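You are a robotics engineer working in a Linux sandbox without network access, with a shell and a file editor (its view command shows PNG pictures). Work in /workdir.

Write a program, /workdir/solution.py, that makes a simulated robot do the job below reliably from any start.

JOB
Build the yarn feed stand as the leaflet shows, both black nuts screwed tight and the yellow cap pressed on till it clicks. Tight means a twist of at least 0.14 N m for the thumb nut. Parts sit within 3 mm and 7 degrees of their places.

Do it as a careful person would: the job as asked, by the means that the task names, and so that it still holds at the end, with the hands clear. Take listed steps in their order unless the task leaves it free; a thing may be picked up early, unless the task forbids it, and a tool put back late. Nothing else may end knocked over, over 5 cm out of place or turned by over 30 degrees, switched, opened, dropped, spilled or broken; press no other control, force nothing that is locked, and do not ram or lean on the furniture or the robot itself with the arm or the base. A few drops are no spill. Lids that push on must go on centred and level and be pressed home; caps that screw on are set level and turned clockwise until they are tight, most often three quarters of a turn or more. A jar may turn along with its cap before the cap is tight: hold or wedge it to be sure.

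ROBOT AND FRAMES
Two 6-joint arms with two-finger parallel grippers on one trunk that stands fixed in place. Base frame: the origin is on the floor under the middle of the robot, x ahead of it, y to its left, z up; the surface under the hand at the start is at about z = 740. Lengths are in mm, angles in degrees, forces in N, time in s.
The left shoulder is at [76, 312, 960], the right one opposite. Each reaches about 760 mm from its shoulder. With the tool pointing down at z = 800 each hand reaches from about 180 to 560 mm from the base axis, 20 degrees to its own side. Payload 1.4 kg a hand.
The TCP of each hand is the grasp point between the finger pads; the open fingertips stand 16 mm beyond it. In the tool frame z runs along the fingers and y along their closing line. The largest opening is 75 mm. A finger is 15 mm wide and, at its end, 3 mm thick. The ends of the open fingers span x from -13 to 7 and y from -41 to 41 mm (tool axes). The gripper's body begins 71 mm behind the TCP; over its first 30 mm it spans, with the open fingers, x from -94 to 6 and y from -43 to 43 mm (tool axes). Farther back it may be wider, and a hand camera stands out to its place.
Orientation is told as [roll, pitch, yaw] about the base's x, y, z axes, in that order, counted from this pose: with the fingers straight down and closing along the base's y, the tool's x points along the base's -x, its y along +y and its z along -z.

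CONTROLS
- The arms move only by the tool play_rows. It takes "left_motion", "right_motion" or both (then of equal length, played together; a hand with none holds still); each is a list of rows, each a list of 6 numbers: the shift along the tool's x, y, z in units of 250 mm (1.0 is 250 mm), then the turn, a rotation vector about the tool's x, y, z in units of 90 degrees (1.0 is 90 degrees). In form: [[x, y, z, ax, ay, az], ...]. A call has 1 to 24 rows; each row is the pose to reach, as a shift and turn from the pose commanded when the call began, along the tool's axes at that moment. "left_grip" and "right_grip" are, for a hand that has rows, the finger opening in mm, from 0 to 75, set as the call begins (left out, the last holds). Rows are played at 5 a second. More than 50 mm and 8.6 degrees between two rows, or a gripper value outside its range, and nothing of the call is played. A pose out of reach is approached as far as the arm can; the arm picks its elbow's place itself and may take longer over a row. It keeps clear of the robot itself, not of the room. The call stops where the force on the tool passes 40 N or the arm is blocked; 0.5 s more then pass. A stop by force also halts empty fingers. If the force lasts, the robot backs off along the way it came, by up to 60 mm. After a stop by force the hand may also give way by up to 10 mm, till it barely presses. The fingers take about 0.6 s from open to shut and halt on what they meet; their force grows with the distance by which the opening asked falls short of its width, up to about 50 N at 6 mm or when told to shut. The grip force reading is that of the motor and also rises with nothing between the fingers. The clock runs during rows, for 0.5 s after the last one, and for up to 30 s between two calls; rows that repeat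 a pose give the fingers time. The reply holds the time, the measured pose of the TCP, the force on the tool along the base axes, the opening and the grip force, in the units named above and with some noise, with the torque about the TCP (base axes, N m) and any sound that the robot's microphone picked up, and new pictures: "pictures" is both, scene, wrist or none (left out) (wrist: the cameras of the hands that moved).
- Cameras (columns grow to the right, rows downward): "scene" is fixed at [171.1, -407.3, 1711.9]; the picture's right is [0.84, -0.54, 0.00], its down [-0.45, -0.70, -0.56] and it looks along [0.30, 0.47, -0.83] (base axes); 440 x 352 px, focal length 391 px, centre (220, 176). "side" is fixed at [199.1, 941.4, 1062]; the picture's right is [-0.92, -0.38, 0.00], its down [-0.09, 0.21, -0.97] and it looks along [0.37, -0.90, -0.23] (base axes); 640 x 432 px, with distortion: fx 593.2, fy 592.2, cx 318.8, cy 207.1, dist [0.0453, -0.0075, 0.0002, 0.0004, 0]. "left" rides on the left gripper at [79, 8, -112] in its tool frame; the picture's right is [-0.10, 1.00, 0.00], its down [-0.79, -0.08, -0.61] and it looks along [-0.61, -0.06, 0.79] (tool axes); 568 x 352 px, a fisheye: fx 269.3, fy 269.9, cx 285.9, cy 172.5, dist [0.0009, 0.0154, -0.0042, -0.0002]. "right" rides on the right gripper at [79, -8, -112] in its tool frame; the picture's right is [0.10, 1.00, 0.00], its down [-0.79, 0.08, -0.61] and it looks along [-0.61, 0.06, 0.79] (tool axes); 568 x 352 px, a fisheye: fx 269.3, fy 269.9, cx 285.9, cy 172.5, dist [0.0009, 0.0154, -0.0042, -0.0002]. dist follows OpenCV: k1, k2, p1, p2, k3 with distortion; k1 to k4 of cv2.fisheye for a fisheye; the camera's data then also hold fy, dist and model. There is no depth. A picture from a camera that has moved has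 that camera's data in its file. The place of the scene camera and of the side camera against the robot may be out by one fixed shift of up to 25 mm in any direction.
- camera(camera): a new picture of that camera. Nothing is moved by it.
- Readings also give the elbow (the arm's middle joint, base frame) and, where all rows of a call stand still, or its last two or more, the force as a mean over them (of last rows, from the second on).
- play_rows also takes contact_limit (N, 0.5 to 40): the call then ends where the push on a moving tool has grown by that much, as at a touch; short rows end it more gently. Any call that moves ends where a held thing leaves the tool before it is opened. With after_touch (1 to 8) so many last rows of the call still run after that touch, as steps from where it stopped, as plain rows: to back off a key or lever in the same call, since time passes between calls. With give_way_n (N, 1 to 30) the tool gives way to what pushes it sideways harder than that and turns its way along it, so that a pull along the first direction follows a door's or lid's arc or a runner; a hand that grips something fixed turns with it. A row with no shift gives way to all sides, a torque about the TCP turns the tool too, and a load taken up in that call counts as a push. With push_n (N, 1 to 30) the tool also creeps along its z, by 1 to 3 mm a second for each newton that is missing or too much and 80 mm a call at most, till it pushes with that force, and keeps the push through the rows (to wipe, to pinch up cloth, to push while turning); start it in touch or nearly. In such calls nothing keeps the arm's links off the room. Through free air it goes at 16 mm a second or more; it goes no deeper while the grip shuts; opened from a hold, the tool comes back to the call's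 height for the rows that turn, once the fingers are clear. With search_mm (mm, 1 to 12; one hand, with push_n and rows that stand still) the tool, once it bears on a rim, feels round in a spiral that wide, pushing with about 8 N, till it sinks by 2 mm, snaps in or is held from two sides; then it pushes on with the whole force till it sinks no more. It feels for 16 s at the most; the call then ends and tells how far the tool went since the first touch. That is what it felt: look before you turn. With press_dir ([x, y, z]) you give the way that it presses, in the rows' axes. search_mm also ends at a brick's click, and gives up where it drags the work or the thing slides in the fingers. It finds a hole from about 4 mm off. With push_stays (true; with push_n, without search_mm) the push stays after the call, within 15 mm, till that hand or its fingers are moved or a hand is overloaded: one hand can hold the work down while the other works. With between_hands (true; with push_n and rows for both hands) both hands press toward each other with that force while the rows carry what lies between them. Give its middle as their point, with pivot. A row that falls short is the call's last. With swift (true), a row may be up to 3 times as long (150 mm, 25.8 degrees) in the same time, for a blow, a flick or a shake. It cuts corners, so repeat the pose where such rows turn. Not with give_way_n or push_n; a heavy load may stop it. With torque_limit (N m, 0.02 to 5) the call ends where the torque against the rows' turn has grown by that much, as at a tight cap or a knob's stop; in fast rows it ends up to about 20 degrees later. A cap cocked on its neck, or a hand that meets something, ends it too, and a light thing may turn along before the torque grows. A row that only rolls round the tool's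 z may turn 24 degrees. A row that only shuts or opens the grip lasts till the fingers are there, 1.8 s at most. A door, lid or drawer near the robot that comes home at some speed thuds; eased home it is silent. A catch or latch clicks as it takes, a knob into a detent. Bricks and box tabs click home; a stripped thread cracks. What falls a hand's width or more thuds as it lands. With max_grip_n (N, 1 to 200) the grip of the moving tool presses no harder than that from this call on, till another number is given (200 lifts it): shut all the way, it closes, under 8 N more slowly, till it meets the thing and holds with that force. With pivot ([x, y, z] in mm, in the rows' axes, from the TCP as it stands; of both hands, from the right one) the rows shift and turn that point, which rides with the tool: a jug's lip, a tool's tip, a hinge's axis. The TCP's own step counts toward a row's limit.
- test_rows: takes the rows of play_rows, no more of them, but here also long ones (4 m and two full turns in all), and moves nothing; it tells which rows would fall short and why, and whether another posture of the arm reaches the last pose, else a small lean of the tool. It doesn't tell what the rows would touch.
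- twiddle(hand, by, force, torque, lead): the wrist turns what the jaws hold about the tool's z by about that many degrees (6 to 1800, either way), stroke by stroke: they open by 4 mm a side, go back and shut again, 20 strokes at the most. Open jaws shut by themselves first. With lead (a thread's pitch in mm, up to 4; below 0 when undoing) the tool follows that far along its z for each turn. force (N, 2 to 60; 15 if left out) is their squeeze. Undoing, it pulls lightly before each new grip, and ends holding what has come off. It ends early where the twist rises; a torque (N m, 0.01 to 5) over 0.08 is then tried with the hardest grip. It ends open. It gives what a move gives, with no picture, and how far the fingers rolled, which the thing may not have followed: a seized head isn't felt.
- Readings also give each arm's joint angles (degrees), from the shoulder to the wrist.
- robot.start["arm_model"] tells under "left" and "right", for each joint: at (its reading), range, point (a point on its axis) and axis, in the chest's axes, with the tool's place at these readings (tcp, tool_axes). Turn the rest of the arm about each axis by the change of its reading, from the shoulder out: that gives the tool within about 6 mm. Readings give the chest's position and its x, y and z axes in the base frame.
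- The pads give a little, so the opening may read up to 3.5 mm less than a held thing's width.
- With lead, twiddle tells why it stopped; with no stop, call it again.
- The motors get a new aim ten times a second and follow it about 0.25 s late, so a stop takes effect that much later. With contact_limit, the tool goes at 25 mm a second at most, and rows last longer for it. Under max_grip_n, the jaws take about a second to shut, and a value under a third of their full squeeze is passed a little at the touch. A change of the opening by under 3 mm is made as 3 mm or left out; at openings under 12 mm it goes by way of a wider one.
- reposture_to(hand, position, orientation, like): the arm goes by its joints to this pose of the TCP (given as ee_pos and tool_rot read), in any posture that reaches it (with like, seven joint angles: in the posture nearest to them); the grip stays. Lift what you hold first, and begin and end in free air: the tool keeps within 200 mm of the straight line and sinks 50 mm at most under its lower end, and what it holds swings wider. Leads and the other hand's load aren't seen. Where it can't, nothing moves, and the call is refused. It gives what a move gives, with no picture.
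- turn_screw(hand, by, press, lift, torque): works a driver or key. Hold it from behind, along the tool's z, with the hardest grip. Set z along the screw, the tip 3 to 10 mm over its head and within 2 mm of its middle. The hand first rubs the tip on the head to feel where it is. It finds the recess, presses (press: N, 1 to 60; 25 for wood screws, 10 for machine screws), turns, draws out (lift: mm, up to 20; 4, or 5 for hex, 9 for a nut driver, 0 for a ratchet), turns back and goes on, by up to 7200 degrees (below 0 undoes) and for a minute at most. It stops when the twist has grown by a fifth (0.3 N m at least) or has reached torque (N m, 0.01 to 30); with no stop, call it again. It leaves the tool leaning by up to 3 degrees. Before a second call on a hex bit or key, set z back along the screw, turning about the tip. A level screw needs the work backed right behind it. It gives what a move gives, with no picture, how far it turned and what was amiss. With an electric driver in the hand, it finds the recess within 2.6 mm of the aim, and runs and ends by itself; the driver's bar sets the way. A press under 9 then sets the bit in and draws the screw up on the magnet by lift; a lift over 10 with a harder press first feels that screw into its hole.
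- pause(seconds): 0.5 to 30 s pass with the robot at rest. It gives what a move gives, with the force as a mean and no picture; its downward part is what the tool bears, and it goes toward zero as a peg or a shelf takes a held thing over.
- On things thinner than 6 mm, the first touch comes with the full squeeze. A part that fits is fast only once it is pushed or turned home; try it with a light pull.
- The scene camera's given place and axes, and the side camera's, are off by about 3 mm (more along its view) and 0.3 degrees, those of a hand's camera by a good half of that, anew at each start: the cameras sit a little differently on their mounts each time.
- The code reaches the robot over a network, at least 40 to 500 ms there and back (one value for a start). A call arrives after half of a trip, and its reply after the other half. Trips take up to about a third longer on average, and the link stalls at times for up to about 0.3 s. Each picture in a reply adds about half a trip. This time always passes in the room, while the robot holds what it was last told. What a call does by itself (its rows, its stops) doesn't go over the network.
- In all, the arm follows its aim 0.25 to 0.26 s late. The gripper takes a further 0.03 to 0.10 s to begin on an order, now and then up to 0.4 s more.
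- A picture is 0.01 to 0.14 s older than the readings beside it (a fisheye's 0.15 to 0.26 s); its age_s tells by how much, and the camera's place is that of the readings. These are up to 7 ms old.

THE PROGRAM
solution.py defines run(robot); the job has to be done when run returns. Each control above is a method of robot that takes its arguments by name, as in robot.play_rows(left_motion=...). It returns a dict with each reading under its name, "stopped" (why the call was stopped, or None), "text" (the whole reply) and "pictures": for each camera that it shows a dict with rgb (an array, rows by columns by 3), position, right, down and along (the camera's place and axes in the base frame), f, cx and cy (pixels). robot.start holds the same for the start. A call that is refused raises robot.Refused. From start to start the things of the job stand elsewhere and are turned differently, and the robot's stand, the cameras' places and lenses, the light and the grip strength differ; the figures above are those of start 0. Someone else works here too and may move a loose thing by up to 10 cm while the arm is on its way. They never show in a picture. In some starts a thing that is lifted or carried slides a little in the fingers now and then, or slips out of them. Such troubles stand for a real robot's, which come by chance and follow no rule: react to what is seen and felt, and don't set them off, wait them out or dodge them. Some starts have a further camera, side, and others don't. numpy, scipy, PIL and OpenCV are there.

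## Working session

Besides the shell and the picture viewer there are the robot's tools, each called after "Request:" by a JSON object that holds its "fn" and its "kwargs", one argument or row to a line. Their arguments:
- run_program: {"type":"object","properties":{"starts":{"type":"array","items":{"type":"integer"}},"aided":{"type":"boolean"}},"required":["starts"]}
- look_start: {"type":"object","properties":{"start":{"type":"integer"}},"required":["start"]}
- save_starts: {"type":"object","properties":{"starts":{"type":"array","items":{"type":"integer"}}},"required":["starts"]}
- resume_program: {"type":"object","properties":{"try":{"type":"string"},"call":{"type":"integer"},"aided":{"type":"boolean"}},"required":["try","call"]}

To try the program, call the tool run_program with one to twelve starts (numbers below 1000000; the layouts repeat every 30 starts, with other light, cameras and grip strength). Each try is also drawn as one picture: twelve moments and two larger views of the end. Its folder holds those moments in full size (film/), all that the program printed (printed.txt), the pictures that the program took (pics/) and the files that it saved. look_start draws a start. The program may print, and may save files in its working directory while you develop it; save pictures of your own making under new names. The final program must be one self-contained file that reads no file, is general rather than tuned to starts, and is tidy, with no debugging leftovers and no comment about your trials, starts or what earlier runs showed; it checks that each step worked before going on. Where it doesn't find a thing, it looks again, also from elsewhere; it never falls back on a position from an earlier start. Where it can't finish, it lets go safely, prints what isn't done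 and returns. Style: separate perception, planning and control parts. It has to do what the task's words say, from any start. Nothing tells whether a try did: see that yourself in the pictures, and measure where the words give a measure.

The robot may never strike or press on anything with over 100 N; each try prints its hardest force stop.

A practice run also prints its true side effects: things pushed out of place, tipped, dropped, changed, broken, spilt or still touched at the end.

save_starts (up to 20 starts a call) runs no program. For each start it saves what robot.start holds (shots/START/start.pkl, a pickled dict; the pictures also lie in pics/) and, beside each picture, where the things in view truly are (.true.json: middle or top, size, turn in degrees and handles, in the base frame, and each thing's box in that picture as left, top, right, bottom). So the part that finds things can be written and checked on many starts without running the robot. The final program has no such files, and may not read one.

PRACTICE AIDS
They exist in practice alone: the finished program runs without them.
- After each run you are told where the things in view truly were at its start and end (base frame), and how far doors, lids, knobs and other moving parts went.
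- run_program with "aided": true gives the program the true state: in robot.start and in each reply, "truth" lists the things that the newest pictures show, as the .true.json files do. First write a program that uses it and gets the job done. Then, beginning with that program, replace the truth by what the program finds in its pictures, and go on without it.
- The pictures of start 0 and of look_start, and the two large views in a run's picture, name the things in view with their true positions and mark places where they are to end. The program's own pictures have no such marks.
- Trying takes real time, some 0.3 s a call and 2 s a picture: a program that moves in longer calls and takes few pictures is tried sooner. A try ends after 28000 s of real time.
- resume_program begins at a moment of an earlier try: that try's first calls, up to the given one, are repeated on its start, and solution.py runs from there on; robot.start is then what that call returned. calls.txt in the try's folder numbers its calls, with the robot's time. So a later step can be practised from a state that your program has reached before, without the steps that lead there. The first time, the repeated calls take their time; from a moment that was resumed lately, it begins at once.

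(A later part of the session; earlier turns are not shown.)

```bash
cd /workdir && cat src/d_planning.py
```

```text
# ======================================================================================
# Planning
# ======================================================================================

class Trouble(Exception):
    """A step has not gone as planned."""


class BadGrip(Trouble):
    """A part has to be put down and taken anew."""


def tilted(tilt):
    """The tool's turn with its fingers pointing down and, by the tilt, outward along x."""
    return rotation(np.multiply.outer(tilt, [0, -1, 0])) @ TOOL_DOWN


def pad_grip(tilt, height, pad=(1, 0, 9)):
    """The tool's pose in a thing's frame with the given point of the pads on its axis at that height."""
    return pose(tilted(tilt), height * UP - tilted(tilt) @ pad)


def low_grip(tilt, lift=0.0):
    """The tool's pose in a flat thing's frame with the fingertips level with its underside."""
    grip = pad_grip(tilt, 0)
    return shift(z=lift - apply(grip, FINGERTIP)[2]) @ grip


def flat_grip(along, heading, upper):
    """The tool's pose in the bar's frame, lying level with one finger over the bar and one under it."""
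    turn = rotation(heading * UP) @ rotation([upper * np.pi / 2, 0, 0]) @ tilted(np.pi / 2)
    return pose(turn, [along, 0, SHAPES["guide bar"].height / 2] - turn @ [-1, 0, 4])


class Handling:
    """How a kind of part is held: its grips, its width, the squeeze, and whether the tips go down to the ground."""

    def __init__(self, grips, width, squeeze, grounded=False, opening=None):
        self.grips, self.width, self.squeeze, self.grounded = np.array(grips), width, squeeze, grounded
        self.opening = opening or min(75.0, width + (16 if width < 36 else 30))


def handling_of(thing):
    if thing.kind == "mast":
        return Handling([pad_grip(tilt * DEG, 128, (-6, 0, -4)) for tilt in range(30, 91, 5)], 18, 60, opening=60)
    if thing.kind.endswith("cone"):
        return Handling([pad_grip(tilt * DEG, 66, (-3, 0, 0)) for tilt in range(20, 81, 5)], 42, 22)
    if thing.kind == "guide bar":
        grips = [upright([along, 0, 0], askew * DEG) @ low_grip(tilt * DEG) for along, askew, tilt
                 in product((-40, -18, 18, 40), (0, -12, 12, -24, 24, -36, 36), range(-20, 46, 8))]
        return Handling(grips, 23.8, 60, True, 54)
    lift = 3.0 if thing.kind == "cap" else 0.0
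    return Handling([low_grip(tilt * DEG, lift) for tilt in range(0, 51, 5)], 2 * thing.shape.radius, 25, not lift)


def toppled_handling(thing):
    """Grips from above, across the axis of a thing that lies on its side."""
    usual, lying = handling_of(thing), thing.shape.postures[1]
    along = {"mast": 120, "red cone": 60, "blue cone": 60}.get(thing.kind, thing.shape.height / 2)
    x, _, height = apply(lying, along * UP)
    lift = max(0.0, height - 12)
    grips = [invert(lying) @ upright([x, 0, 0], yaw) @ low_grip(tilt * DEG, lift)
             for yaw, tilt in product((0, np.pi), range(-50, 51, 10))]
    return Handling(grips, usual.width, 60, not lift, min(75, usual.width + 30))


def handlings_of(thing):
    """The usual way to hold a thing, and then those for when it is hard to get at."""
    if toppled(thing.pose):
        return [toppled_handling(thing)]
    return [handling_of(thing)] + ([CONE_BY_CORE] if thing.kind.endswith("cone") else [])


CONE_BY_CORE = Handling([low_grip(tilt * DEG, 82.5) for tilt in range(30, 81, 2)], 22, 30, opening=44)
BAR_BY_FACES = Handling([flat_grip(along, side * (90 + heading) * DEG, upper) for along, side, heading, upper
                         in product((-58, -36, 36, 58), (-1, 1), range(-40, 41, 20), (-1, 1))], 12.9, 60, opening=40)


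def askew(grip, shape):
    """By how much the fingers turn a thing with flat sides as they shut on it."""
    return wrap(np.arctan2(-grip[..., 0, 1], grip[..., 1, 1]), shape.period) if shape.period else 0.0


def turned(shape, frame):
    """The frame at each yaw at which the shape looks the same."""
    return frame @ upright([0, 0, 0], np.arange(0, 0.1 if toppled(frame) else 359 * DEG, shape.period or 10 * DEG))


def gripper(tool, opening):
    """Centres and radii of the balls that fill a gripper at this pose."""
    return apply(tool, GRIPPER_BALLS[:, :3] + np.outer(GRIPPER_BALLS[:, 4], [0, opening / 2, 0])), GRIPPER_BALLS[:, 3]


def gap(balls, others):
    """The gap between each of some sets of balls and one other set."""
    (centres, radii), (theirs, their_radii) = balls, others
    return ((cdist(centres.reshape(-1, 3), theirs) - their_radii).min(1).reshape(centres.shape[:-1]) - radii).min(-1)


class Place:
    """Where a part goes: on an upright axis of its carrier, entering at one height and resting at another."""

    def __init__(self, name, side, carrier, at, mouth, rest, tip=None):
        self.name, self.side, self.carrier, self.at = name, side, carrier, at
        self.mouth, self.rest, self.tip = mouth, rest, tip or mouth

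    def frame(self, height):
        return self.carrier.pose @ shift(*self.at, height)

    def offset(self, thing):
        """The thing's foot, seen from where it is to rest."""
        return (invert(self.frame(self.rest)) @ thing.pose)[:3, 3]

    def height(self, thing):
        return self.rest + self.offset(thing)[2]


class Spot(Place):
    """A bare place on the table, given by the pose in which a thing can rest there."""

    def __init__(self, resting):
        super().__init__("table", None, None, None, 0.0, 0.0)
        self.resting = resting

    def frame(self, height):
        return shift(z=height) @ self.resting


def bare_spots(world, thing, posture):
    """Spots for a thing on the part of the table that the job takes up; roomy and near ones come first."""
    yaws = np.arange(0, thing.shape.yaw_period(posture) or 0.1, 30 * DEG)
    frames = np.array([upright([x, y, TABLE_Z], yaw) @ posture
                       for x, y, yaw in product(range(350, 651, 50), range(-400, 401, 50), yaws)])
    room, way = world.room_round(thing, frames), np.linalg.norm((frames - thing.pose)[:, :2, 3], axis=1)
    return [Spot(frames[i]) for i in np.argsort(way / 5 - np.minimum(room, 110)) if room[i] > 35]


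class Planner:
    """Finds joint angles and routes for one arm."""

    EASY = np.radians([[-80, -20, 35, -78, 20, -100], [80, 90, 150, 78, 160, 100]])  # joint ranges for detours

    def __init__(self, world, side):
        self.world, self.hand, self.chain = world, world.hands[side], world.hands[side].chain
        self.other = next(hand for hand in world.hands.values() if hand is not self.hand)
        self.outward = 1 if side == "left" else -1

    def bearing(self, place):
        """The direction from the arm's foot to a place."""
        offset = np.asarray(place)[..., :2] - self.chain.points[0, :2]
        return np.arctan2(offset[..., 1], offset[..., 0])

    def solve(self, tools, near=None, slack=0.0, reserve=1.0):
        """Joint readings at which the tool truly is at these poses, and which of them are well in reach."""
        if near is None:
            near = np.zeros(tools.shape[:-2] + (6,)) + np.radians([0, 50, 65, 35, 90, 0])
            near[..., 0] = self.bearing(tools[..., :3, 3]) * self.chain.axes[0, 2]
        joints, miss = self.chain.solve(tools, near, lambda q: self.hand.tool_at(q, slack))
        room = np.minimum(joints - self.chain.limits[0], self.chain.limits[1] - joints).min(-1)
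        return joints, (miss < 0.5) & (room > reserve * 6 * DEG) & (joints[..., 2] > reserve * 22 * DEG)

    def balls(self, hand, joints, opening):
        """Centres and radii of the balls that fill an arm and what it holds."""
        local, radii = gripper(np.eye(4), opening)
        if thing := self.world.held(hand):
            corners = np.vstack([thing.shape.corners, thing.shape.inside[:40]])
            local = np.vstack([local, apply(invert(hand.pose) @ thing.pose, corners)])
            radii = np.pad(radii, (0, len(corners)))
        points = hand.chain.skeleton(hand.links(joints, 0.0))[0]
        forearm = points[..., 2:3, :] + np.linspace(0, 1, 6)[:, None] * (points[..., 3:4, :] - points[..., 2:3, :])
        return np.concatenate([apply(hand.tool_at(joints), local), forearm], -2), np.r_[radii, [42] * 6]

    def clearance(self, joints, opening=None, working=False):
        """For each posture, the gap to the nearest thing, the table and (less a margin) the other arm.

        At work the other arm will make way, and the fingertips and the held thing may touch what they work on.
        A stretched arm follows its aim badly, so its gripper's body keeps farther from loose things.
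        """
        centres, radii = self.balls(self.hand, joints, self.hand.opening if opening is None else opening)
        tips, load = working & (radii < 3.6), working & (radii == 0)
        berth = (radii > 15) * np.interp(joints[:, 2:3], [35 * DEG, 55 * DEG], [22, 0])
        gaps = np.minimum(centres[..., 2] - TABLE_Z + 100 * tips, TRUNK.distance(centres))
        for thing in self.world.standing():
            frame, ground = thing.pose, thing.kind in FIXTURES or (bool(thing.place) and thing.shape.height < 20)
            near = np.linalg.norm(centres - apply(frame, thing.shape.centre), axis=-1) < thing.shape.size + radii + 60
            near &= ~(tips if ground else load)
            if near.any():
                points = apply(invert(frame), centres[near])
                distances = np.min([solid.distance(points) for solid in thing.shape.solids], axis=0)
                gaps[near] = np.minimum(gaps[near], distances - thing.loose() * berth[near])
        gaps = (gaps - radii).min(-1)
        if not working:
            theirs, their_radii = self.balls(self.other, self.other.joints, self.other.opening)
            gaps = np.minimum(gaps, gap((centres, 1.5 * radii), (theirs, 1.5 * their_radii)) - 8)
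        return gaps

    def cost(self, tools, opening):
        """For each tool pose a cost that is low where the arm has room and is at ease."""
        joints, reached = self.solve(tools)
        cost = np.full(reached.shape, np.inf)
        if reached.any():
            q = joints[reached]
            gaps = self.clearance(q, opening, working=True)
            cost[reached] = (np.where(gaps < 0.5, np.inf, 3 * np.maximum(0, 1 - gaps / 10) ** 2)
                             + (q[:, 5] / (80 * DEG)) ** 2 + ((q[:, 4] - 90 * DEG) / (40 * DEG)) ** 2
                             + np.maximum(0, (55 * DEG - q[:, 2]) / (20 * DEG)) ** 2
                             + np.maximum(0, (40 * DEG - q[:, 2]) / (4 * DEG)) ** 2
                             + np.maximum(0, (np.abs(q[:, 3]) - 72 * DEG) / (8 * DEG)) ** 2)
        return cost

    def holding_cost(self, frames, grips, rise, opening):
        """For each grip and frame, the cost of holding a thing there and so much higher."""
        tools = np.array([[shift(z=height) @ frames @ grip for height in (0, rise)] for grip in grips])
        return self.cost(tools, opening).max(1)

    def placing_cost(self, frames, grips, place, opening):
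        return self.holding_cost(frames, grips, place.tip - place.rest + 5, opening)

    def grasp(self, thing, handling, place=None):
        """The best grip for taking the thing and for putting it in its place, and that grip's cost."""
        here, grips = turned(thing.shape, thing.pose), handling.grips
        taking = self.holding_cost(here, grips, 30, handling.opening)
        cost = (taking.min(1) + (np.arccos(-(thing.pose @ grips)[:, 2, 2].clip(-1, 1)) / (70 * DEG)) ** 2
                + (askew(grips, thing.shape) / (20 * DEG)) ** 2 + (apply(grips, FINGERTIP)[:, 0] / 70) ** 2)
        if place:
            there = turned(thing.shape, place.frame(place.rest))
            cost += self.placing_cost(there, grips, place, handling.opening).min(1)
        best = cost.argmin()
        return invert(thing.pose) @ here[taking[best].argmin()] @ grips[best], cost[best]

    def facing(self, thing, handling, place):
        """The held thing's best yaw at its place, as a turn from the carrier's axes."""
        grip, rest = invert(thing.pose) @ self.hand.pose, place.frame(place.rest)
        there = turned(thing.shape, rest)
        costs = self.placing_cost(there, [grip], place, handling.opening)[0]
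        if not np.isfinite(costs.min()):
            raise BadGrip(f"the {thing.kind} cannot be brought to its place with this grip")
        return invert(rest) @ there[costs.argmin()]

    def stroke(self, axis, grips, opening):
        """The grip that can turn a thing farthest about the z of a frame, and the yaws at the stroke's ends."""
        strokes = []
        for grip in grips:
            middle = self.bearing(axis[:3, 3]) - yaw_of(axis) + np.pi / 2 - np.arctan2(grip[1, 1], grip[0, 1])
            yaws = middle + np.arange(-100, 101, 10) * DEG
            frames = axis @ upright([0, 0, 0], yaws)
            clear = self.holding_cost(frames, [grip], 8, opening)[0] < 3.0
            for reserve, worth in ((2.0, 1.0), (1.0, 0.3)):
                easy = clear & self.solve(frames @ grip, reserve=reserve)[1]
                strokes += [(worth * (after - first), grip, yaws[after - 1], yaws[first])
                            for first, after in np.flatnonzero(np.diff(np.r_[False, easy, False])).reshape(-1, 2)
                            if after - first > 3]
        if not strokes:
            raise BadGrip("there is no room to turn the nut")
        return max(strokes, key=lambda stroke: stroke[0])[1:]

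    def meeting(self, giver, thing, handling, place):
        """Where the other arm should hold the thing for this one to take it over, and this one's grip."""
        held, grips = invert(thing.pose) @ giver.hand.pose, handling.grips
        there = turned(thing.shape, place.frame(place.rest))
        room = np.array([gap(gripper(grip, 64), gripper(held, 44)) for grip in grips])
        placing = (self.placing_cost(there, grips, place, handling.opening).min(1) + (grips[:, 0, 3] / 70) ** 2
                   + np.where(room < 12, np.inf, np.maximum(0, 1 - room / 25)))
        spots = product((300, 360, 420), (-60, 20, 100, 180), TABLE_Z + np.array([110, 160, 210]), range(0, 360, 20))
        frames = np.array([upright(spot[:3], spot[3] * DEG) for spot in spots])
        giving = giver.cost(frames @ held, giver.hand.opening)
        giving[np.isfinite(giving)] += 5 * np.maximum(0, 1 - self.world.room_round(thing, frames[np.isfinite(giving)]) / 60)
        frames, giving = frames[giving < 5], giving[giving < 5]
        grips, placing = grips[np.argsort(placing)[:12]], np.sort(placing)[:12]
        tools = np.array([[frames @ grip @ shift(z=-back) for back in (0, 55)] for grip in grips])
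        cost = self.cost(tools, 75).max(1) + giving + 2 * placing[:, None]
        for i, k in zip(*np.unravel_index(np.argsort(cost, axis=None)[:300], cost.shape)):
            if np.isfinite(cost[i, k]):
                mine = self.balls(self.hand, self.solve(tools[i, :, k])[0], 64)
                centres, radii = self.balls(giver.hand, giver.solve(frames[k] @ held)[0], 44)
                if gap(mine, (centres[radii > 0], radii[radii > 0])).min() > 12:
                    return frames[k], grips[i]
        raise BadGrip(f"the hands cannot pass on the {thing.kind} with this grip")

    def detour(self, ends):
        """Random corners: backing off from the start, swinging round, and coming forward to the goal."""
        rises, backs = (np.outer(RANDOM.uniform(0, 120, 2), UP) for _ in range(2))
        clear, reached = self.solve(upright(rises) @ self.hand.tool_at(ends) @ upright(-backs), ends, reserve=0.4)
        first, last = np.where(reached[:, None], clear, ends)
        between = RANDOM.dirichlet([2, 2, 1]) @ [first, last, self.home()] + RANDOM.normal(0, 10 * DEG, 6)
        return np.array([first, np.clip(between, *self.EASY), last])

    def spare_room(self, corners):
        """By how much a path has more room than it needs; it needs less where its ends are near things."""
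        path = np.vstack([corners[0], self.steps(corners, 12, 4 * DEG)])
        gaps = self.clearance(path)
        way = np.r_[0, np.linalg.norm(np.diff(self.chain.forward(path)[:, :3, 3], axis=0), axis=1)].cumsum()
        return (gaps - np.minimum(28, np.minimum(gaps[0] + 0.2 * way, gaps[-1] + 0.2 * (way[-1] - way)) - 1)).min()

    def route(self, goal):
        """Corners of a clear path through joint space: straight, or lifted, or else found by trial."""
        ends, lifts = np.array([self.hand.joints, goal]), np.radians(np.outer([0, 4, 8, 13, 20, 28], [0, -1, 0, 0, 0, 0]))
        plain = [ends + lift for lift in lifts] + [np.insert(ends + lift, 1, self.home(), 0) for lift in lifts[1:]]
        most, best = -np.inf, None
        for attempt in range(300):
            if attempt < len(plain):
                corners = plain[attempt]
            elif attempt < 40 or attempt % 2:
                corners = self.detour(ends)
            else:
                corners, k = best.copy(), RANDOM.integers(len(best))
                corners[k] = np.clip(corners[k] + RANDOM.normal(0, 5 * DEG, 6), *self.EASY)
            spare = self.spare_room([ends[0], *corners, goal])
            if spare > most:
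                most, best = spare, corners
            if most >= -max(0, attempt - 10) / 15:
                return [*best, goal]
        raise Trouble(f"there is no clear route for the {self.hand.side} arm")

    def steps(self, corners, length, angle, least=0):
        """Joint angles along the corners, so dense that the tool moves and turns no more than given."""
        corners = np.array(corners)
        tools = self.chain.forward(np.linspace(corners[:-1], corners[1:], 7))
        moves = untwist(invert(tools[:-1]) @ tools[1:])
        counts = 6 * np.maximum(np.linalg.norm(moves[..., :3], axis=-1) / length,
                                np.linalg.norm(moves[..., 3:], axis=-1) / angle).max(0)
        path = [np.linspace(start, end, max(least, int(np.ceil(count))) + 1)[1:]
                for (start, end), count in zip(pairwise(corners), counts)]
        return np.vstack(path) if sum(map(len, path)) else corners[-1:]

    def home(self):
        """A folded posture, high and to the arm's own side."""
        return np.radians([0, 5, 100, 70, 90, 0])

    def viewpoint(self, target, across=None, distance=200.0, height=50.0):
        """A posture whose camera has a free, near view of the target, if asked across another line of sight."""
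        joints = np.radians(RANDOM.uniform([-35, -5, 40, -30, 55, -35], [35, 75, 135, 80, 125, 35], (12000, 6)))
        joints[:, 0] += self.bearing(target) * self.chain.axes[0, 2]
        tools = self.hand.tool_at(joints)
        cameras = tools @ self.hand.mounting
        sight, local = target - cameras[:, :3, 3], apply(invert(cameras), target)
        length = np.linalg.norm(sight, axis=1)
        sideways, downward = np.arctan2(local[:, 0], local[:, 2]), np.arctan2(local[:, 1], local[:, 2])
        dip = np.arcsin(-sight[:, 2] / length)
        cost = np.abs(length - distance) / 100 + ((dip - (30 if across is not None else 50) * DEG) / (20 * DEG)) ** 2
        if across is not None:
            cost += 2 * (sight[:, :2] @ across[:2] / np.linalg.norm(sight[:, :2], axis=1) / np.linalg.norm(across[:2])) ** 2
        clear = (np.abs(sideways) < 40 * DEG) & (downward > -26 * DEG) & (downward < np.abs(sideways) * 0.7 - 17 * DEG)
        clear &= (tools[:, 2, 3] > TABLE_Z + height) & (tools[:, 0, 3] < LEAFLET_X)
        joints, eyes, cost = joints[clear], cameras[clear, :3, 3], cost[clear]
        screens = self.world.solids([thing for thing in self.world.things if thing.held_by()]) + self.other.solids()
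        for point in (target, target - 20 * UP):
            rays = (eyes - point) / np.linalg.norm(eyes - point, axis=1, keepdims=True)
            depths = np.array([solid.hit(apply(invert(frame), point), rays @ frame[:3, :3]) for frame, solid in screens])
            cost += 1.5 * (np.abs(depths - 130) < 105).any(0)
        best = np.argsort(cost)[:250]
        return joints[best[np.argmin(cost[best] + 5 * np.maximum(0, 1 - self.clearance(joints[best]) / 45))]]
```

```bash
cd /workdir && cat src/e_control.py
```

```text
# ======================================================================================
# Control
# ======================================================================================

class Arm:
    """Moves one arm by joint angles. Each joint trails its aim by its friction, which is allowed for."""

    ROW_UNITS = np.repeat([250.0, np.pi / 2], 3)
    LAG = np.radians([0.35, 1.3, 0.75, 0.8, 0.65, 0.55])
    STIFFNESS = np.array([80.0, 80.0, 80.0, 10.0, 10.0, 10.0])  # N m per radian
    SHOULDER = np.eye(6)[1]

    def __init__(self, rig, side):
        self.rig, self.side = rig, side
        self.hand, self.plan = rig.world.hands[side], Planner(rig.world, side)
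        self.chain = self.hand.chain
        self.command, self.aim, self.uplift = read_tool(rig.robot.start, side), self.chain.rest, np.zeros(6)
        self.read(rig.robot.start)
        # Every fine move ends with the joints running in these senses; the trim makes up for what they still trail.
        self.senses, self.trim = np.array([self.plan.outward, 1, -1, -1, self.plan.outward, 1]), np.zeros(6)

    def read(self, reply):
        self.joint_angles = reply[self.side + "_joint angles"]
        self.measured = read_tool(reply, self.side)
        joints = self.chain.solve(self.measured, np.radians(self.joint_angles)[Chain.JOINTS])[0]
        self.hand.moved(joints, self.aim, reply[self.side + "_gripper_width"])
        self.force = np.array(reply.get(self.side + "_mean force", reply[self.side + "_ft_force"]))
        self.torque = np.array(reply[self.side + "_wrist_torque"])

    def lag(self, joints):
        """How far the joints trail a moving aim; the shoulder's friction grows with the arm's stretch."""
        return np.where(self.SHOULDER, 3 * DEG * max(0.3, self.hand.levers(joints)[1]), self.LAG)

    def pushing(self, joints, point, force):
        """How far the aim has to lie beyond the joints for a point of the tool to push with this force."""
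        return np.asarray(force) @ self.chain.jacobian(joints, point)[:3] / 1000 / self.STIFFNESS

    def carrying(self, joints):
        """What is added to the aim to bear the held thing's weight."""
        if not (thing := self.rig.world.held(self.hand)):
            return np.zeros(6)
        middle = apply(invert(self.hand.pose) @ thing.pose, thing.shape.centre)
        return self.pushing(joints, middle, WEIGHTS.get(thing.kind, 0) * UP)

    def play(self, aims, opening=None, **options):
        """Plays one row for each of the joint aims, or more where one would be too long. Tells why it stopped."""
        if opening is not None:
            options[self.side + "_grip"] = float(np.clip(opening, 0, 75))
        scale, uplift = 3 if options.get("swift") else 1, self.carrying(aims[-1])
        aims = self.plan.steps([self.aim + self.uplift - uplift, *aims], 46 * scale, 8 * DEG * scale, least=1)
        for first in range(0, len(aims), 24):
            part = aims[first:first + 24]
            tools = self.chain.forward(part + uplift)
            options[self.side + "_motion"] = (untwist(invert(self.command) @ tools) / self.ROW_UNITS).tolist()
            reply = self.rig.play_rows(**options)
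            self.command, self.aim, self.uplift = tools[-1], part[-1], uplift
            self.rig.read(reply)
            if reply["stopped"] or "out of reach" in reply["text"]:
                for arm in self.rig.arms.values():
                    arm.regain()
                stopped = reply["stopped"] or "a pose was out of reach"
                held_by_friction = "blocked" in stopped and np.abs(aims[-1] - self.hand.joints).max() < 3 * DEG
                return None if held_by_friction else stopped
        return None

    def regain(self):
        """After a call that has ended early the commanded pose is unknown, so it is set to the measured one."""
        self.command, self.aim, self.uplift = self.measured, self.hand.joints, np.zeros(6)
        turn = Rotation.from_matrix(self.measured[:3, :3] @ TOOL_DOWN).as_euler("xyz", degrees=True)
        with suppress(self.rig.robot.Refused):
            self.rig.read(self.rig.robot.reposture_to(hand=self.side, position=self.measured[:3, 3].tolist(),
                                                      orientation=turn.tolist(), like=list(self.joint_angles)))

    def check(self, stopped):
        if stopped:
            raise Trouble(f"the {self.side} arm did not finish a move: {stopped}")

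    def follow(self, corners, pace=35.0, rest=2, **options):
        """Runs the aim through the corners at so many mm a row."""
        path = list(self.plan.steps([self.aim, *corners], pace, min(pace / 5, 7) * DEG))
        self.check(self.play(path + path[-1:] * rest, **options))

    def leading(self, start, end):
        """The aim that takes the joints from the start to the end against their friction."""
        return end + self.lag(end) * np.clip((end - start) / (0.4 * DEG), -1, 1)

    def travel(self, goal, **options):
        """Follows a clear route, slowly where it is near things, since fast joints stray from it."""
        legs = [(a, b) for a, b in pairwise([self.hand.joints] + self.plan.route(goal)) if np.abs(b - a).max() > 1e-6]
        aims = self.plan.steps([self.aim] * 2 + [self.leading(a, b) for a, b in legs], 8.5, 1.7 * DEG)
        rows = np.cumsum(1 / np.clip(self.plan.clearance(aims) // 11, 1, 4))
        self.follow(aims[np.diff(np.ceil(rows), append=np.inf) > 0], **options)

    def grip(self, opening, **options):
        self.play([self.aim] * 2, opening, **options)

    def run_in(self, goal, point=(0, 0, 0)):
        """A turn of every joint, each in its usual sense, that brings a point of the tool straight down."""
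        slope = self.chain.jacobian(goal, point)[:3] * self.senses * DEG * np.array([[2.0], [2.0], [0.25]])
        usual = [0.7, 3.2, 1.0, 1.0, 1.3, 1.2]
        fit = lsq_linear(np.vstack([slope, np.eye(6)]), np.r_[0, 0, -6, usual], (0.6, 5))
        return fit.x * self.senses * DEG

    def settle(self, goal, point=(0, 0, 0), learn=True, **options):
        """Backs off upward and runs in to the goal, always alike, so that the joints trail alike."""
        lag = self.senses * self.lag(goal)
        back, end = goal - self.run_in(goal, point) - lag, goal + lag + self.trim
        path = list(self.plan.steps([self.aim, back], 22, 4 * DEG)) + [back] * 2
        path += list(np.linspace(back, end, 7)[1:]) + [end] * 2 + [goal + (end - goal) / 3] * 2
        self.check(self.play(path, **options))
        if learn and np.abs(goal - self.hand.joints).max() < 1.5 * DEG:
            self.trim = np.clip(self.trim + 0.3 * (goal - self.hand.joints), -0.6 * DEG, 0.6 * DEG)

    def ease(self, **options):
        """Takes the strain off the arm where it stands."""
        self.follow([self.hand.joints], pace=15, **options)

    def reach(self, tool):
        """The readings at which a fine move leaves the tool truly at this pose."""
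        slack = -np.clip(self.senses * self.LAG + self.trim, -0.45 * DEG, 0.45 * DEG)
        joints, reached = self.plan.solve(tool, slack=slack, reserve=0.4)
        if not reached:
            raise Trouble(f"a pose is out of the {self.side} arm's reach")
        return joints

    def trace(self, tools, rest=2, **options):
        """Plays one row for each of these poses of the tool."""
        joints = [self.hand.joints]
        for tool in tools:
            joints.append(self.plan.solve(tool, joints[-1], self.hand.slack)[0])
        aims = [self.leading(joints[max(0, i - 2)], joints[i]) for i in range(1, len(joints))]
        first = joints[0] + 0.7 * (aims[min(1, len(aims) - 1)] - joints[min(2, len(aims))])
        path = list(self.plan.steps([self.aim, first], 25, 7 * DEG)) + aims
        return self.play(path + path[-1:] * rest, **options)

    def glide(self, tool, pace=10.0, **options):
        """Takes the tool along a straight line to a nearby pose."""
        way = untwist(invert(self.hand.pose) @ tool)
        count = int(max(np.linalg.norm(way[:3]) / pace, np.linalg.norm(way[3:]) / (4 * DEG))) + 1
        self.check(self.trace(self.hand.pose @ twist(np.outer(np.arange(1, count + 1) / count, way)), **options))

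    def orbit(self, axis, grip, start, end, step=12 * DEG, **options):
        """Turns a grip about the z of a frame, from one yaw to another, slowing toward both ends."""
        times = np.linspace(0, 1, int(abs(end - start) / step) + 3)[1:]
        yaws = start + (end - start) * (times - 0.7 * np.sin(2 * np.pi * times) / (2 * np.pi))
        return self.trace(axis @ upright([0, 0, 0], yaws) @ grip, swift=True, **options)

    def steer(self, tool, **options):
        """Glides to a pose and then makes up for what the joints have trailed."""
        self.glide(tool, **options)
        for _ in range(2):
            if np.linalg.norm((tool - self.hand.pose)[:3, 3]) > 3:
                joints, goal = self.hand.joints, self.plan.solve(tool, self.hand.joints, self.hand.slack)[0]
                aims = np.array([self.aim + goal - joints, self.leading(joints, goal)])
                self.follow([np.where(goal > joints, aims.max(0), aims.min(0))], pace=10)

    def rise(self, height):
        self.steer(shift(z=height) @ self.hand.pose, pace=7.0)

    def back_off(self, length):
        self.glide(self.hand.pose @ shift(z=-length))

    def swing(self, point):
        """How a point of the base frame that rides with the tool moves as the shoulder alone turns downward."""
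        return self.chain.jacobian(self.hand.joints, apply(invert(self.hand.pose), point))[:3, 1]

    def dip(self, angle):
        """Turns the shoulder alone; the other joints' friction keeps them where they are."""
        self.follow([self.hand.joints + (angle + self.lag(self.hand.joints)) * self.SHOULDER], pace=3.0)

    def bearing_down(self, point, force):
        """The aim with which a point of the base frame, riding with the tool, presses with this force."""
        joints = self.hand.joints
        return joints + self.lag(joints) * self.SHOULDER + self.pushing(joints, apply(invert(self.hand.pose), point), force)

    def rub(self, point, towards, press, widest):
        """Bears down lightly at a point while a growing force to the side goes round, to feel for a way in."""
        turns = np.arange(21) * 2 * np.pi / 7 + RANDOM.uniform(0, 2 * np.pi)
        sizes = np.linspace(0.4, 1, len(turns)) * widest
        forces = np.c_[sizes * np.cos(turns), sizes * np.sin(turns), np.full(len(turns), -press)]
        joints = self.hand.joints
        centring = self.plan.solve(shift(*(towards - point)[:2]) @ self.hand.pose, joints, self.hand.slack)[0] - joints
        aims = list(self.bearing_down(point, np.vstack([forces, [[0, 0, -press]], [[0, 0, -0.5]] * 2])) + centring)
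        self.check(self.play(aims, swift=True))


class Rig:
    """The robot with both arms and the picture of the world that its readings and cameras feed."""

    def __init__(self, robot):
        self.robot, self.world = robot, World(robot.start)
        self.arms = {side: Arm(self, side) for side in self.world.hands}
        self.clicks = 0

    def other(self, arm):
        return next(other for other in self.arms.values() if other is not arm)

    def play_rows(self, **arguments):
        try:
            return self.robot.play_rows(**arguments)
        except self.robot.Refused as refusal:
            raise Trouble(f"a move was refused: {refusal}") from refusal

    def read(self, reply):
        for arm in self.arms.values():
            arm.read(reply)
        self.clicks += any(sound in reply.get("heard", "") for sound in ("click", "snap"))

    def views(self, *arms):
        """Pictures from these hands, taken once they are at rest."""
        reply = self.play_rows(pictures="wrist", **{arm.side + "_motion": [[0.0] * 6] * 2 for arm in arms})
        self.read(reply)
        return [View(reply["pictures"][arm.side], arm.hand) for arm in arms]

    def look(self, *arms):
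        """Updates the world. Gives True for things seen, False for those that should have been."""
        return self.world.survey(self.views(*arms))
```

```bash
cd /workdir && sed -n 1,330p src/f_job.py
```

```text
# ======================================================================================
# Job
# ======================================================================================

def note(*words):
    pass


class Job:
    """The leaflet's steps. Each is tried several times, and looked at before the next begins."""

    RESISTING, TIGHT = 0.15, 0.28  # N m as read; the wrist's own friction makes up to 0.1 of it

    def __init__(self, robot):
        self.rig = Rig(robot)
        self.world, self.arms = self.rig.world, self.rig.arms
        self.base, self.mast = self.world.one("base"), self.world.one("mast")
        self.steps = self.leaflet()

    def leaflet(self):
        """The steps in their order: the kind of part, the side it is taken from, its place, how it is fitted."""
        def pair(kind, name, spots, mouth, rest, fit):
            return [(kind, side, Place(f"{side} {name}", side, self.base, spots[side], mouth, rest), fit) for side in spots]

        steps, height = [], COLLAR_TOP + 0.4
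        for kind in ("tension disc", "wax ring", "brass weight"):
            steps += pair(kind, "post", POSTS, POST_TOP, height, self.drop_on)
            height += SHAPES[kind].height + 0.3
        steps += pair("thumb nut", "post", POSTS, POST_TOP, SHAFT_TOP, self.screw_on)
        steps += pair("cone seat", "spindle", SPINDLES, SPINDLE_TOP, PLATE_TOP + 0.8, self.drop_on)
        for kind, side, source in (("red cone", "left", "right"), ("blue cone", "right", "left")):
            place = Place(f"{side} spindle", side, self.base, SPINDLES[side], SPINDLE_TOP, PLATE_TOP + 12.5)
            steps.append((kind, source, place, self.drop_on))
        return steps + [
            ("mast", "right", Place("socket", "right", self.base, SOCKET, SOCKET_TOP, PLATE_TOP + 1), self.drop_on),
            ("guide bar", "left", Place("mast", "right", self.mast, (0, 0), TENON_TOP, MAST_SHOULDER, PIN_TOP), self.lay_on),
            ("cap", "right", Place("mast", "right", self.mast, (0, 0), PIN_TOP, TENON_TOP), self.press_on)]

    def build(self):
        self.survey()
        while self.steps:
            self.carry_out(*self.steps[0])
            self.steps.pop(0)

    def carry_out(self, kind, side, place, fit):
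        last = None
        for _ in range(12):
            try:
                if last:
                    self.recover(place, put_down=isinstance(last, BadGrip))
                return fit(self.choose(kind, side, place), place)
            except Trouble as trouble:
                print(f"{kind}: {trouble}")
                last = trouble
        raise Trouble(f"the {kind} could not be fitted")

    def recover(self, place, put_down):
        """Frees the hands after a trouble and takes note of what they have lost."""
        for arm in self.arms.values():
            arm.ease()
            thing = self.world.held(arm.hand)
            if thing and thing.slipped_out():
                arm.grip(handling_of(thing).opening)
                if np.linalg.norm(place.offset(thing)[:2]) < 8 and place.height(thing) < place.tip + 10:
                    self.lodge(thing, place, place.rest)
                else:
                    thing.lose()
            elif thing:
                for _ in range(4):
                    if self.world.room_round(thing, thing.pose) < 12:
                        arm.rise(22)
            lost = [thing.last_seen for thing in self.world.things if not thing.known and thing.last_seen is not None]
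            near_lost = any(np.linalg.norm(point - arm.hand.pose[:3, 3]) < 180 for point in lost)
            if not self.world.held(arm.hand) and (near_lost or arm.plan.clearance(arm.hand.joints[None])[0] < 15):
                arm.grip(max(arm.hand.opening + 16, 42))
                arm.back_off(45)
        for arm in self.arms.values():
            if put_down and self.world.held(arm.hand):
                self.put_down(arm, self.world.held(arm.hand))

    def leave(self):
        """Stands down what the hands still hold, and takes them clear."""
        if any(thing.held_by() for thing in self.world.things):
            with suppress(Trouble):
                self.recover(self.steps[0][2], put_down=True)
        for arm in self.arms.values():
            with suppress(Trouble):
                self.retire(arm)

    def retire(self, *arms):
        for arm in arms:
            if np.abs(arm.hand.joints - arm.plan.home()).max() > 5 * DEG:
                arm.travel(arm.plan.home())

    # ---------------------------------------------------------------- finding

    def survey(self):
        for yaw, tilt, x, y in ((0, 0, 290, 220), (-20, 8, 410, 120)):
            for arm in self.arms.values():
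                side = arm.plan.outward
                tool = upright([x, y * side, TABLE_Z + 220], yaw * side * DEG) @ pose(tilted(tilt * DEG), [0, 0, 0])
                arm.travel(arm.reach(tool), opening=0)
                self.rig.look(arm)
        self.retire(*self.arms.values())
        self.search(self.world.things)

    def search(self, things):
        """Looks over the table until these things are known, beginning where a missing one was last seen."""
        spots = [np.array([x, y, TABLE_Z]) for x in (330, 500, 670) for y in range(-400, 401, 160)]
        missing = [thing for thing in things if not thing.known]
        last = [np.r_[thing.last_seen[:2], TABLE_Z] for thing in missing if thing.last_seen is not None]
        spots.sort(key=lambda spot: np.linalg.norm(spot - (last + [[500, 0, TABLE_Z]])[0]))
        for spot in last + spots:
            self.verify()
            if all(thing.known for thing in things):
                return
            note("search", [thing.kind for thing in things if not thing.known], spot)
            self.look_over(spot, distance=300)
        self.verify()

    def verify(self):
        """Looks from elsewhere at what has been seen only once, and forgets it unless it is there."""
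        for thing in self.world.things:
            for distance in (220, 280):
                if thing.known and thing.only_from is not None:
                    note("verify", thing.kind, thing.pose[:3, 3])
                    self.look_over(thing.pose[:3, 3], distance=distance, across=thing.pose[:3, 3] - thing.only_from)
            if thing.known and thing.only_from is not None:
                thing.lose()

    def look_over(self, spot, **wishes):
        arm = self.nearest_arm(spot)
        self.retire(self.rig.other(arm))
        self.view(arm, spot, height=170, **wishes)
        self.rig.look(arm)

    def nearest_arm(self, point):
        return self.arms["left" if point[1] > 0 else "right"]

    def choose(self, kind, side, place):
        """The part of this kind that is in hand or at the place, or else the loose one farthest to this side."""
        for thing in self.world.all(kind):
            if thing.held_by() or thing.place is place:
                return thing
        self.search([self.base, *self.world.all(kind)])
        loose = [thing for thing in self.world.all(kind) if thing.loose()]
        if not (loose and self.base.known):
            raise Trouble(f"no {kind if self.base.known else 'base'} is to be seen")
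        return max(loose, key=lambda thing: thing.pose[1, 3] * self.arms[side].plan.outward)

    def view(self, arm, target, **wishes):
        """Turns a hand's camera on the target; empty fingers are shut, to be out of the way."""
        arm.travel(arm.plan.viewpoint(target, **wishes), opening=0)

    def watch(self, arm, target):
        """Brings the other hand's camera to where it sees the target across this hand's line of sight."""
        self.view(self.rig.other(arm), target, across=target - arm.hand.camera[:3, 3])

    def look_at_held(self, arm, thing, carrier=None):
        """Finds out how the thing lies in the fingers now, and against what it is to go on; it may have slid."""
        seen, carrier_seen = False, not carrier
        if carrier:
            carrier.nudged()
        for attempt, share in enumerate((0.1, 0.1, 1.0, 2.0)):
            if attempt:
                self.watch(arm, thing.pose[:3, 3])
            thing.loosen(thing.play() * share)
            sights = self.rig.look(*self.arms.values())
            seen, carrier_seen = sights.get(thing), carrier_seen or sights.get(carrier)
            note("held", thing.kind, seen, carrier_seen, untwist(invert(arm.hand.pose) @ thing.pose)[:3], arm.hand.opening, round(thing.doubt(carrier or arm.hand), 2))
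            if seen and carrier_seen and (not carrier or thing.doubt(carrier) < 1.2):
                return
        if not seen:
            raise BadGrip(f"the {thing.kind} is not to be made out in the fingers")
        if not carrier_seen:
            raise Trouble(f"the {carrier.kind} is not to be made out")

    # ---------------------------------------------------------------- taking

    def taker(self, thing, place=None):
        """An arm, a handling and a grip to take the thing with and to bring it to the place, or None."""
        arms, options = sorted(self.arms.values(), key=lambda arm: -arm.plan.outward * thing.pose[1, 3]), []
        for rank, (handling, arm) in enumerate(product(handlings_of(thing), arms)):
            if not any(cost < rank + 1 for cost, *_ in options):
                grip, cost = arm.plan.grasp(thing, handling, place)
                options.append((cost + rank, arm, handling, grip))
        cost, *best = min(options, key=lambda option: option[0])
        note("taker", [round(option[0], 1) for option in options])
        return best if np.isfinite(cost) else None

    def fetch(self, thing, place=None):
        """Takes the thing with an arm that can also bring it to its place, and gives that arm."""
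        if thing.held_by():
            return self.arms[thing.held_by().side]
        for _ in range(4):
            if found := self.taker(thing, place):
                arm, handling, grip = found
                note("plan", arm.side, thing.kind, round(np.arccos(-grip[2, 2]) / DEG))
                self.retire(self.rig.other(arm))
                self.approach(arm, thing, handling, grip)
                self.take(arm, thing, handling)
                return arm
            if self.taker(thing):
                self.move_aside(thing, lambda: self.taker(thing, place))
            else:
                self.move_aside(self.obstacle(thing), lambda: self.taker(thing))
        raise Trouble(f"the {thing.kind} is out of reach")

    def obstacle(self, wanted):
        """The loose thing without which the wanted one could be taken."""
        loose = [thing for thing in self.world.things if thing.loose() and thing is not wanted]
        for thing in sorted(loose, key=lambda thing: np.linalg.norm((thing.pose - wanted.pose)[:3, 3])):
            with thing.supposed(shift()):
                if self.taker(wanted):
                    return thing
        wanted.lose()
        raise Trouble(f"the {wanted.kind} is out of reach")

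    def move_aside(self, thing, helps):
        """Stands the thing on a spot where that helps with room to spare."""
        def helps_at(frame):
            with thing.supposed(frame):
                return helps()

        for spot in bare_spots(self.world, thing, np.eye(4))[:60]:
            if (all(helps_at(shift(x, y) @ spot.resting) for x, y in product((-25, 25), repeat=2))
                    and self.taker(thing, spot)):
                note("aside", thing.kind, spot.resting[:3, 3])
                return self.set_down(self.fetch(thing, spot), thing, spot)
        raise Trouble(f"there is no better spot for the {thing.kind}")

    def approach(self, arm, thing, handling, grip):
        """Brings the open fingers round the thing."""
        def look(needed):
            before, seen = thing.pose, self.rig.look(arm).get(thing)
            if thing.known and (seen is False or needed and not seen):
                thing.lose()
            if not thing.known or np.linalg.norm((thing.pose - before)[:3, 3]) > 25:
                raise Trouble(f"the {thing.kind} is not where it was")

        goal = arm.reach(thing.pose @ grip)
        run_ins = np.interp(-(thing.pose @ grip)[2, 2], [0.25, 0.65], [1.3, 2.5])  # a level camera has to be low
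        arm.travel(goal - run_ins * arm.run_in(goal), opening=handling.opening)
        look(needed=True)
        for _ in range(4):
            down = arm.swing(apply(thing.pose @ grip, FINGERTIP))
            above = shift(*(down / down[2] * (5 if handling.grounded else 0)))
            arm.settle(arm.reach(above @ thing.pose @ grip))
            look(needed=False)
            miss = (invert(above @ thing.pose @ grip) @ arm.hand.pose)[:3, 3]
            note("take", thing.kind, miss)
            if np.linalg.norm(miss) < (3 if handling.grounded else 2):
                break
        if handling.grounded:
            arm.dip(0.7 * DEG + 8 / -down[2])

    def take(self, arm, thing, handling):
        """Shuts the fingers on the thing and lifts it."""
        hand = arm.hand
        arm.grip(0, max_grip_n=handling.squeeze)
        hand.strained()
        turn = askew(invert(thing.pose) @ hand.pose, thing.shape)
        if abs(turn) > 6 * DEG:
            pivot = shift(*apply(hand.pose, FINGERTIP))
            thing.put(None, pivot @ upright([0, 0, 0], turn) @ invert(pivot) @ thing.pose, spread((4, 4, 0.5), DEG))
        thing.loosen(thing.shape.sliding(thing.pose, 2, 4 * DEG) + spread(0, (0.3 * DEG, 0.3 * DEG, 0)))
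        seen = self.rig.look(arm).get(thing)
        note("  shut", seen, hand.opening, (invert(hand.pose) @ thing.pose)[:3, 3])
        if not (thing.known and abs(hand.opening - handling.width + 1) < 4):
            raise Trouble(f"the fingers did not get the {thing.kind}")
        thing.centred_in(hand)
        if handling.grounded:
            hand.touches(FINGERTIP, thing.shape.ground(thing.pose))
        thing.pass_to(hand)
        start = hand.pose
        for height in (10, 22, 40) if thing is self.mast else (20,):
            arm.steer(shift(z=height) @ start, pace=7.0)
            note("  lifted", (hand.pose - start)[:3, 3], untwist(invert(start) @ hand.pose)[3:] / DEG)
        hand.strained()

    def put_down(self, arm, thing):
        """Stands the held thing on the table, if there is a spot for it with this grip."""
        grip = invert(thing.pose) @ arm.hand.pose
        for spot in bare_spots(self.world, thing, np.eye(4)):
            frames = turned(thing.shape, spot.resting)
            if arm.plan.placing_cost(frames, [grip], spot, handling_of(thing).opening).min() < 3:
                return self.set_down(arm, thing, spot)

    def set_down(self, arm, thing, spot):
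        frame = spot.resting @ arm.plan.facing(thing, handling_of(thing), spot)
        self.retire(self.rig.other(arm))
        self.hover(arm, thing, shift(z=12) @ frame)
        with suppress(BadGrip):
            self.look_at_held(arm, thing)
        self.bring(arm, thing, shift(z=6) @ frame)
        self.bring(arm, thing, shift(z=-3) @ frame, learn=False)
        note("set down", (invert(frame) @ thing.pose)[:3, 3], round(lean_of(thing.pose) / DEG, 1))
        thing.put(None, frame, thing.shape.sliding(frame, 3, 3 * DEG))
        self.let_go(arm, handling_of(thing).opening)
        arm.back_off(35)
        if not self.rig.look(*self.arms.values()).get(thing):
            thing.lose()
            raise Trouble(f"the {thing.kind} does not stand where it was put")

    # ---------------------------------------------------------------- fitting

    def holding(self, arm, thing, frame):
        return arm.reach(frame @ invert(thing.pose) @ arm.hand.pose)

    def hover(self, arm, thing, frame):
        goal = self.holding(arm, thing, frame)
        arm.travel(goal - arm.run_in(goal))

    def bring(self, arm, thing, frame, **options):
        """A fine move that brings the held thing straight down to this pose."""
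        arm.settle(self.holding(arm, thing, frame), (invert(arm.hand.pose) @ thing.pose)[:3, 3], **options)

    def present(self, arm, thing, place, facing):
        """Holds the thing just over its place, with both cameras on it."""
        self.retire(self.rig.other(arm))
        self.hover(arm, thing, place.frame(place.tip + 8) @ facing)
        self.watch(arm, place.frame(place.tip)[:3, 3])
        self.look_at_held(arm, thing)
        self.bring(arm, thing, place.frame(place.tip + 6) @ facing)
        self.look_at_held(arm, thing, place.carrier)

    def engage(self, arm, thing, place, facing, depth=6.0, enough=3.0):
        """Brings the thing's foot past the tip of its place, feeling round where it lands on the rim."""
```

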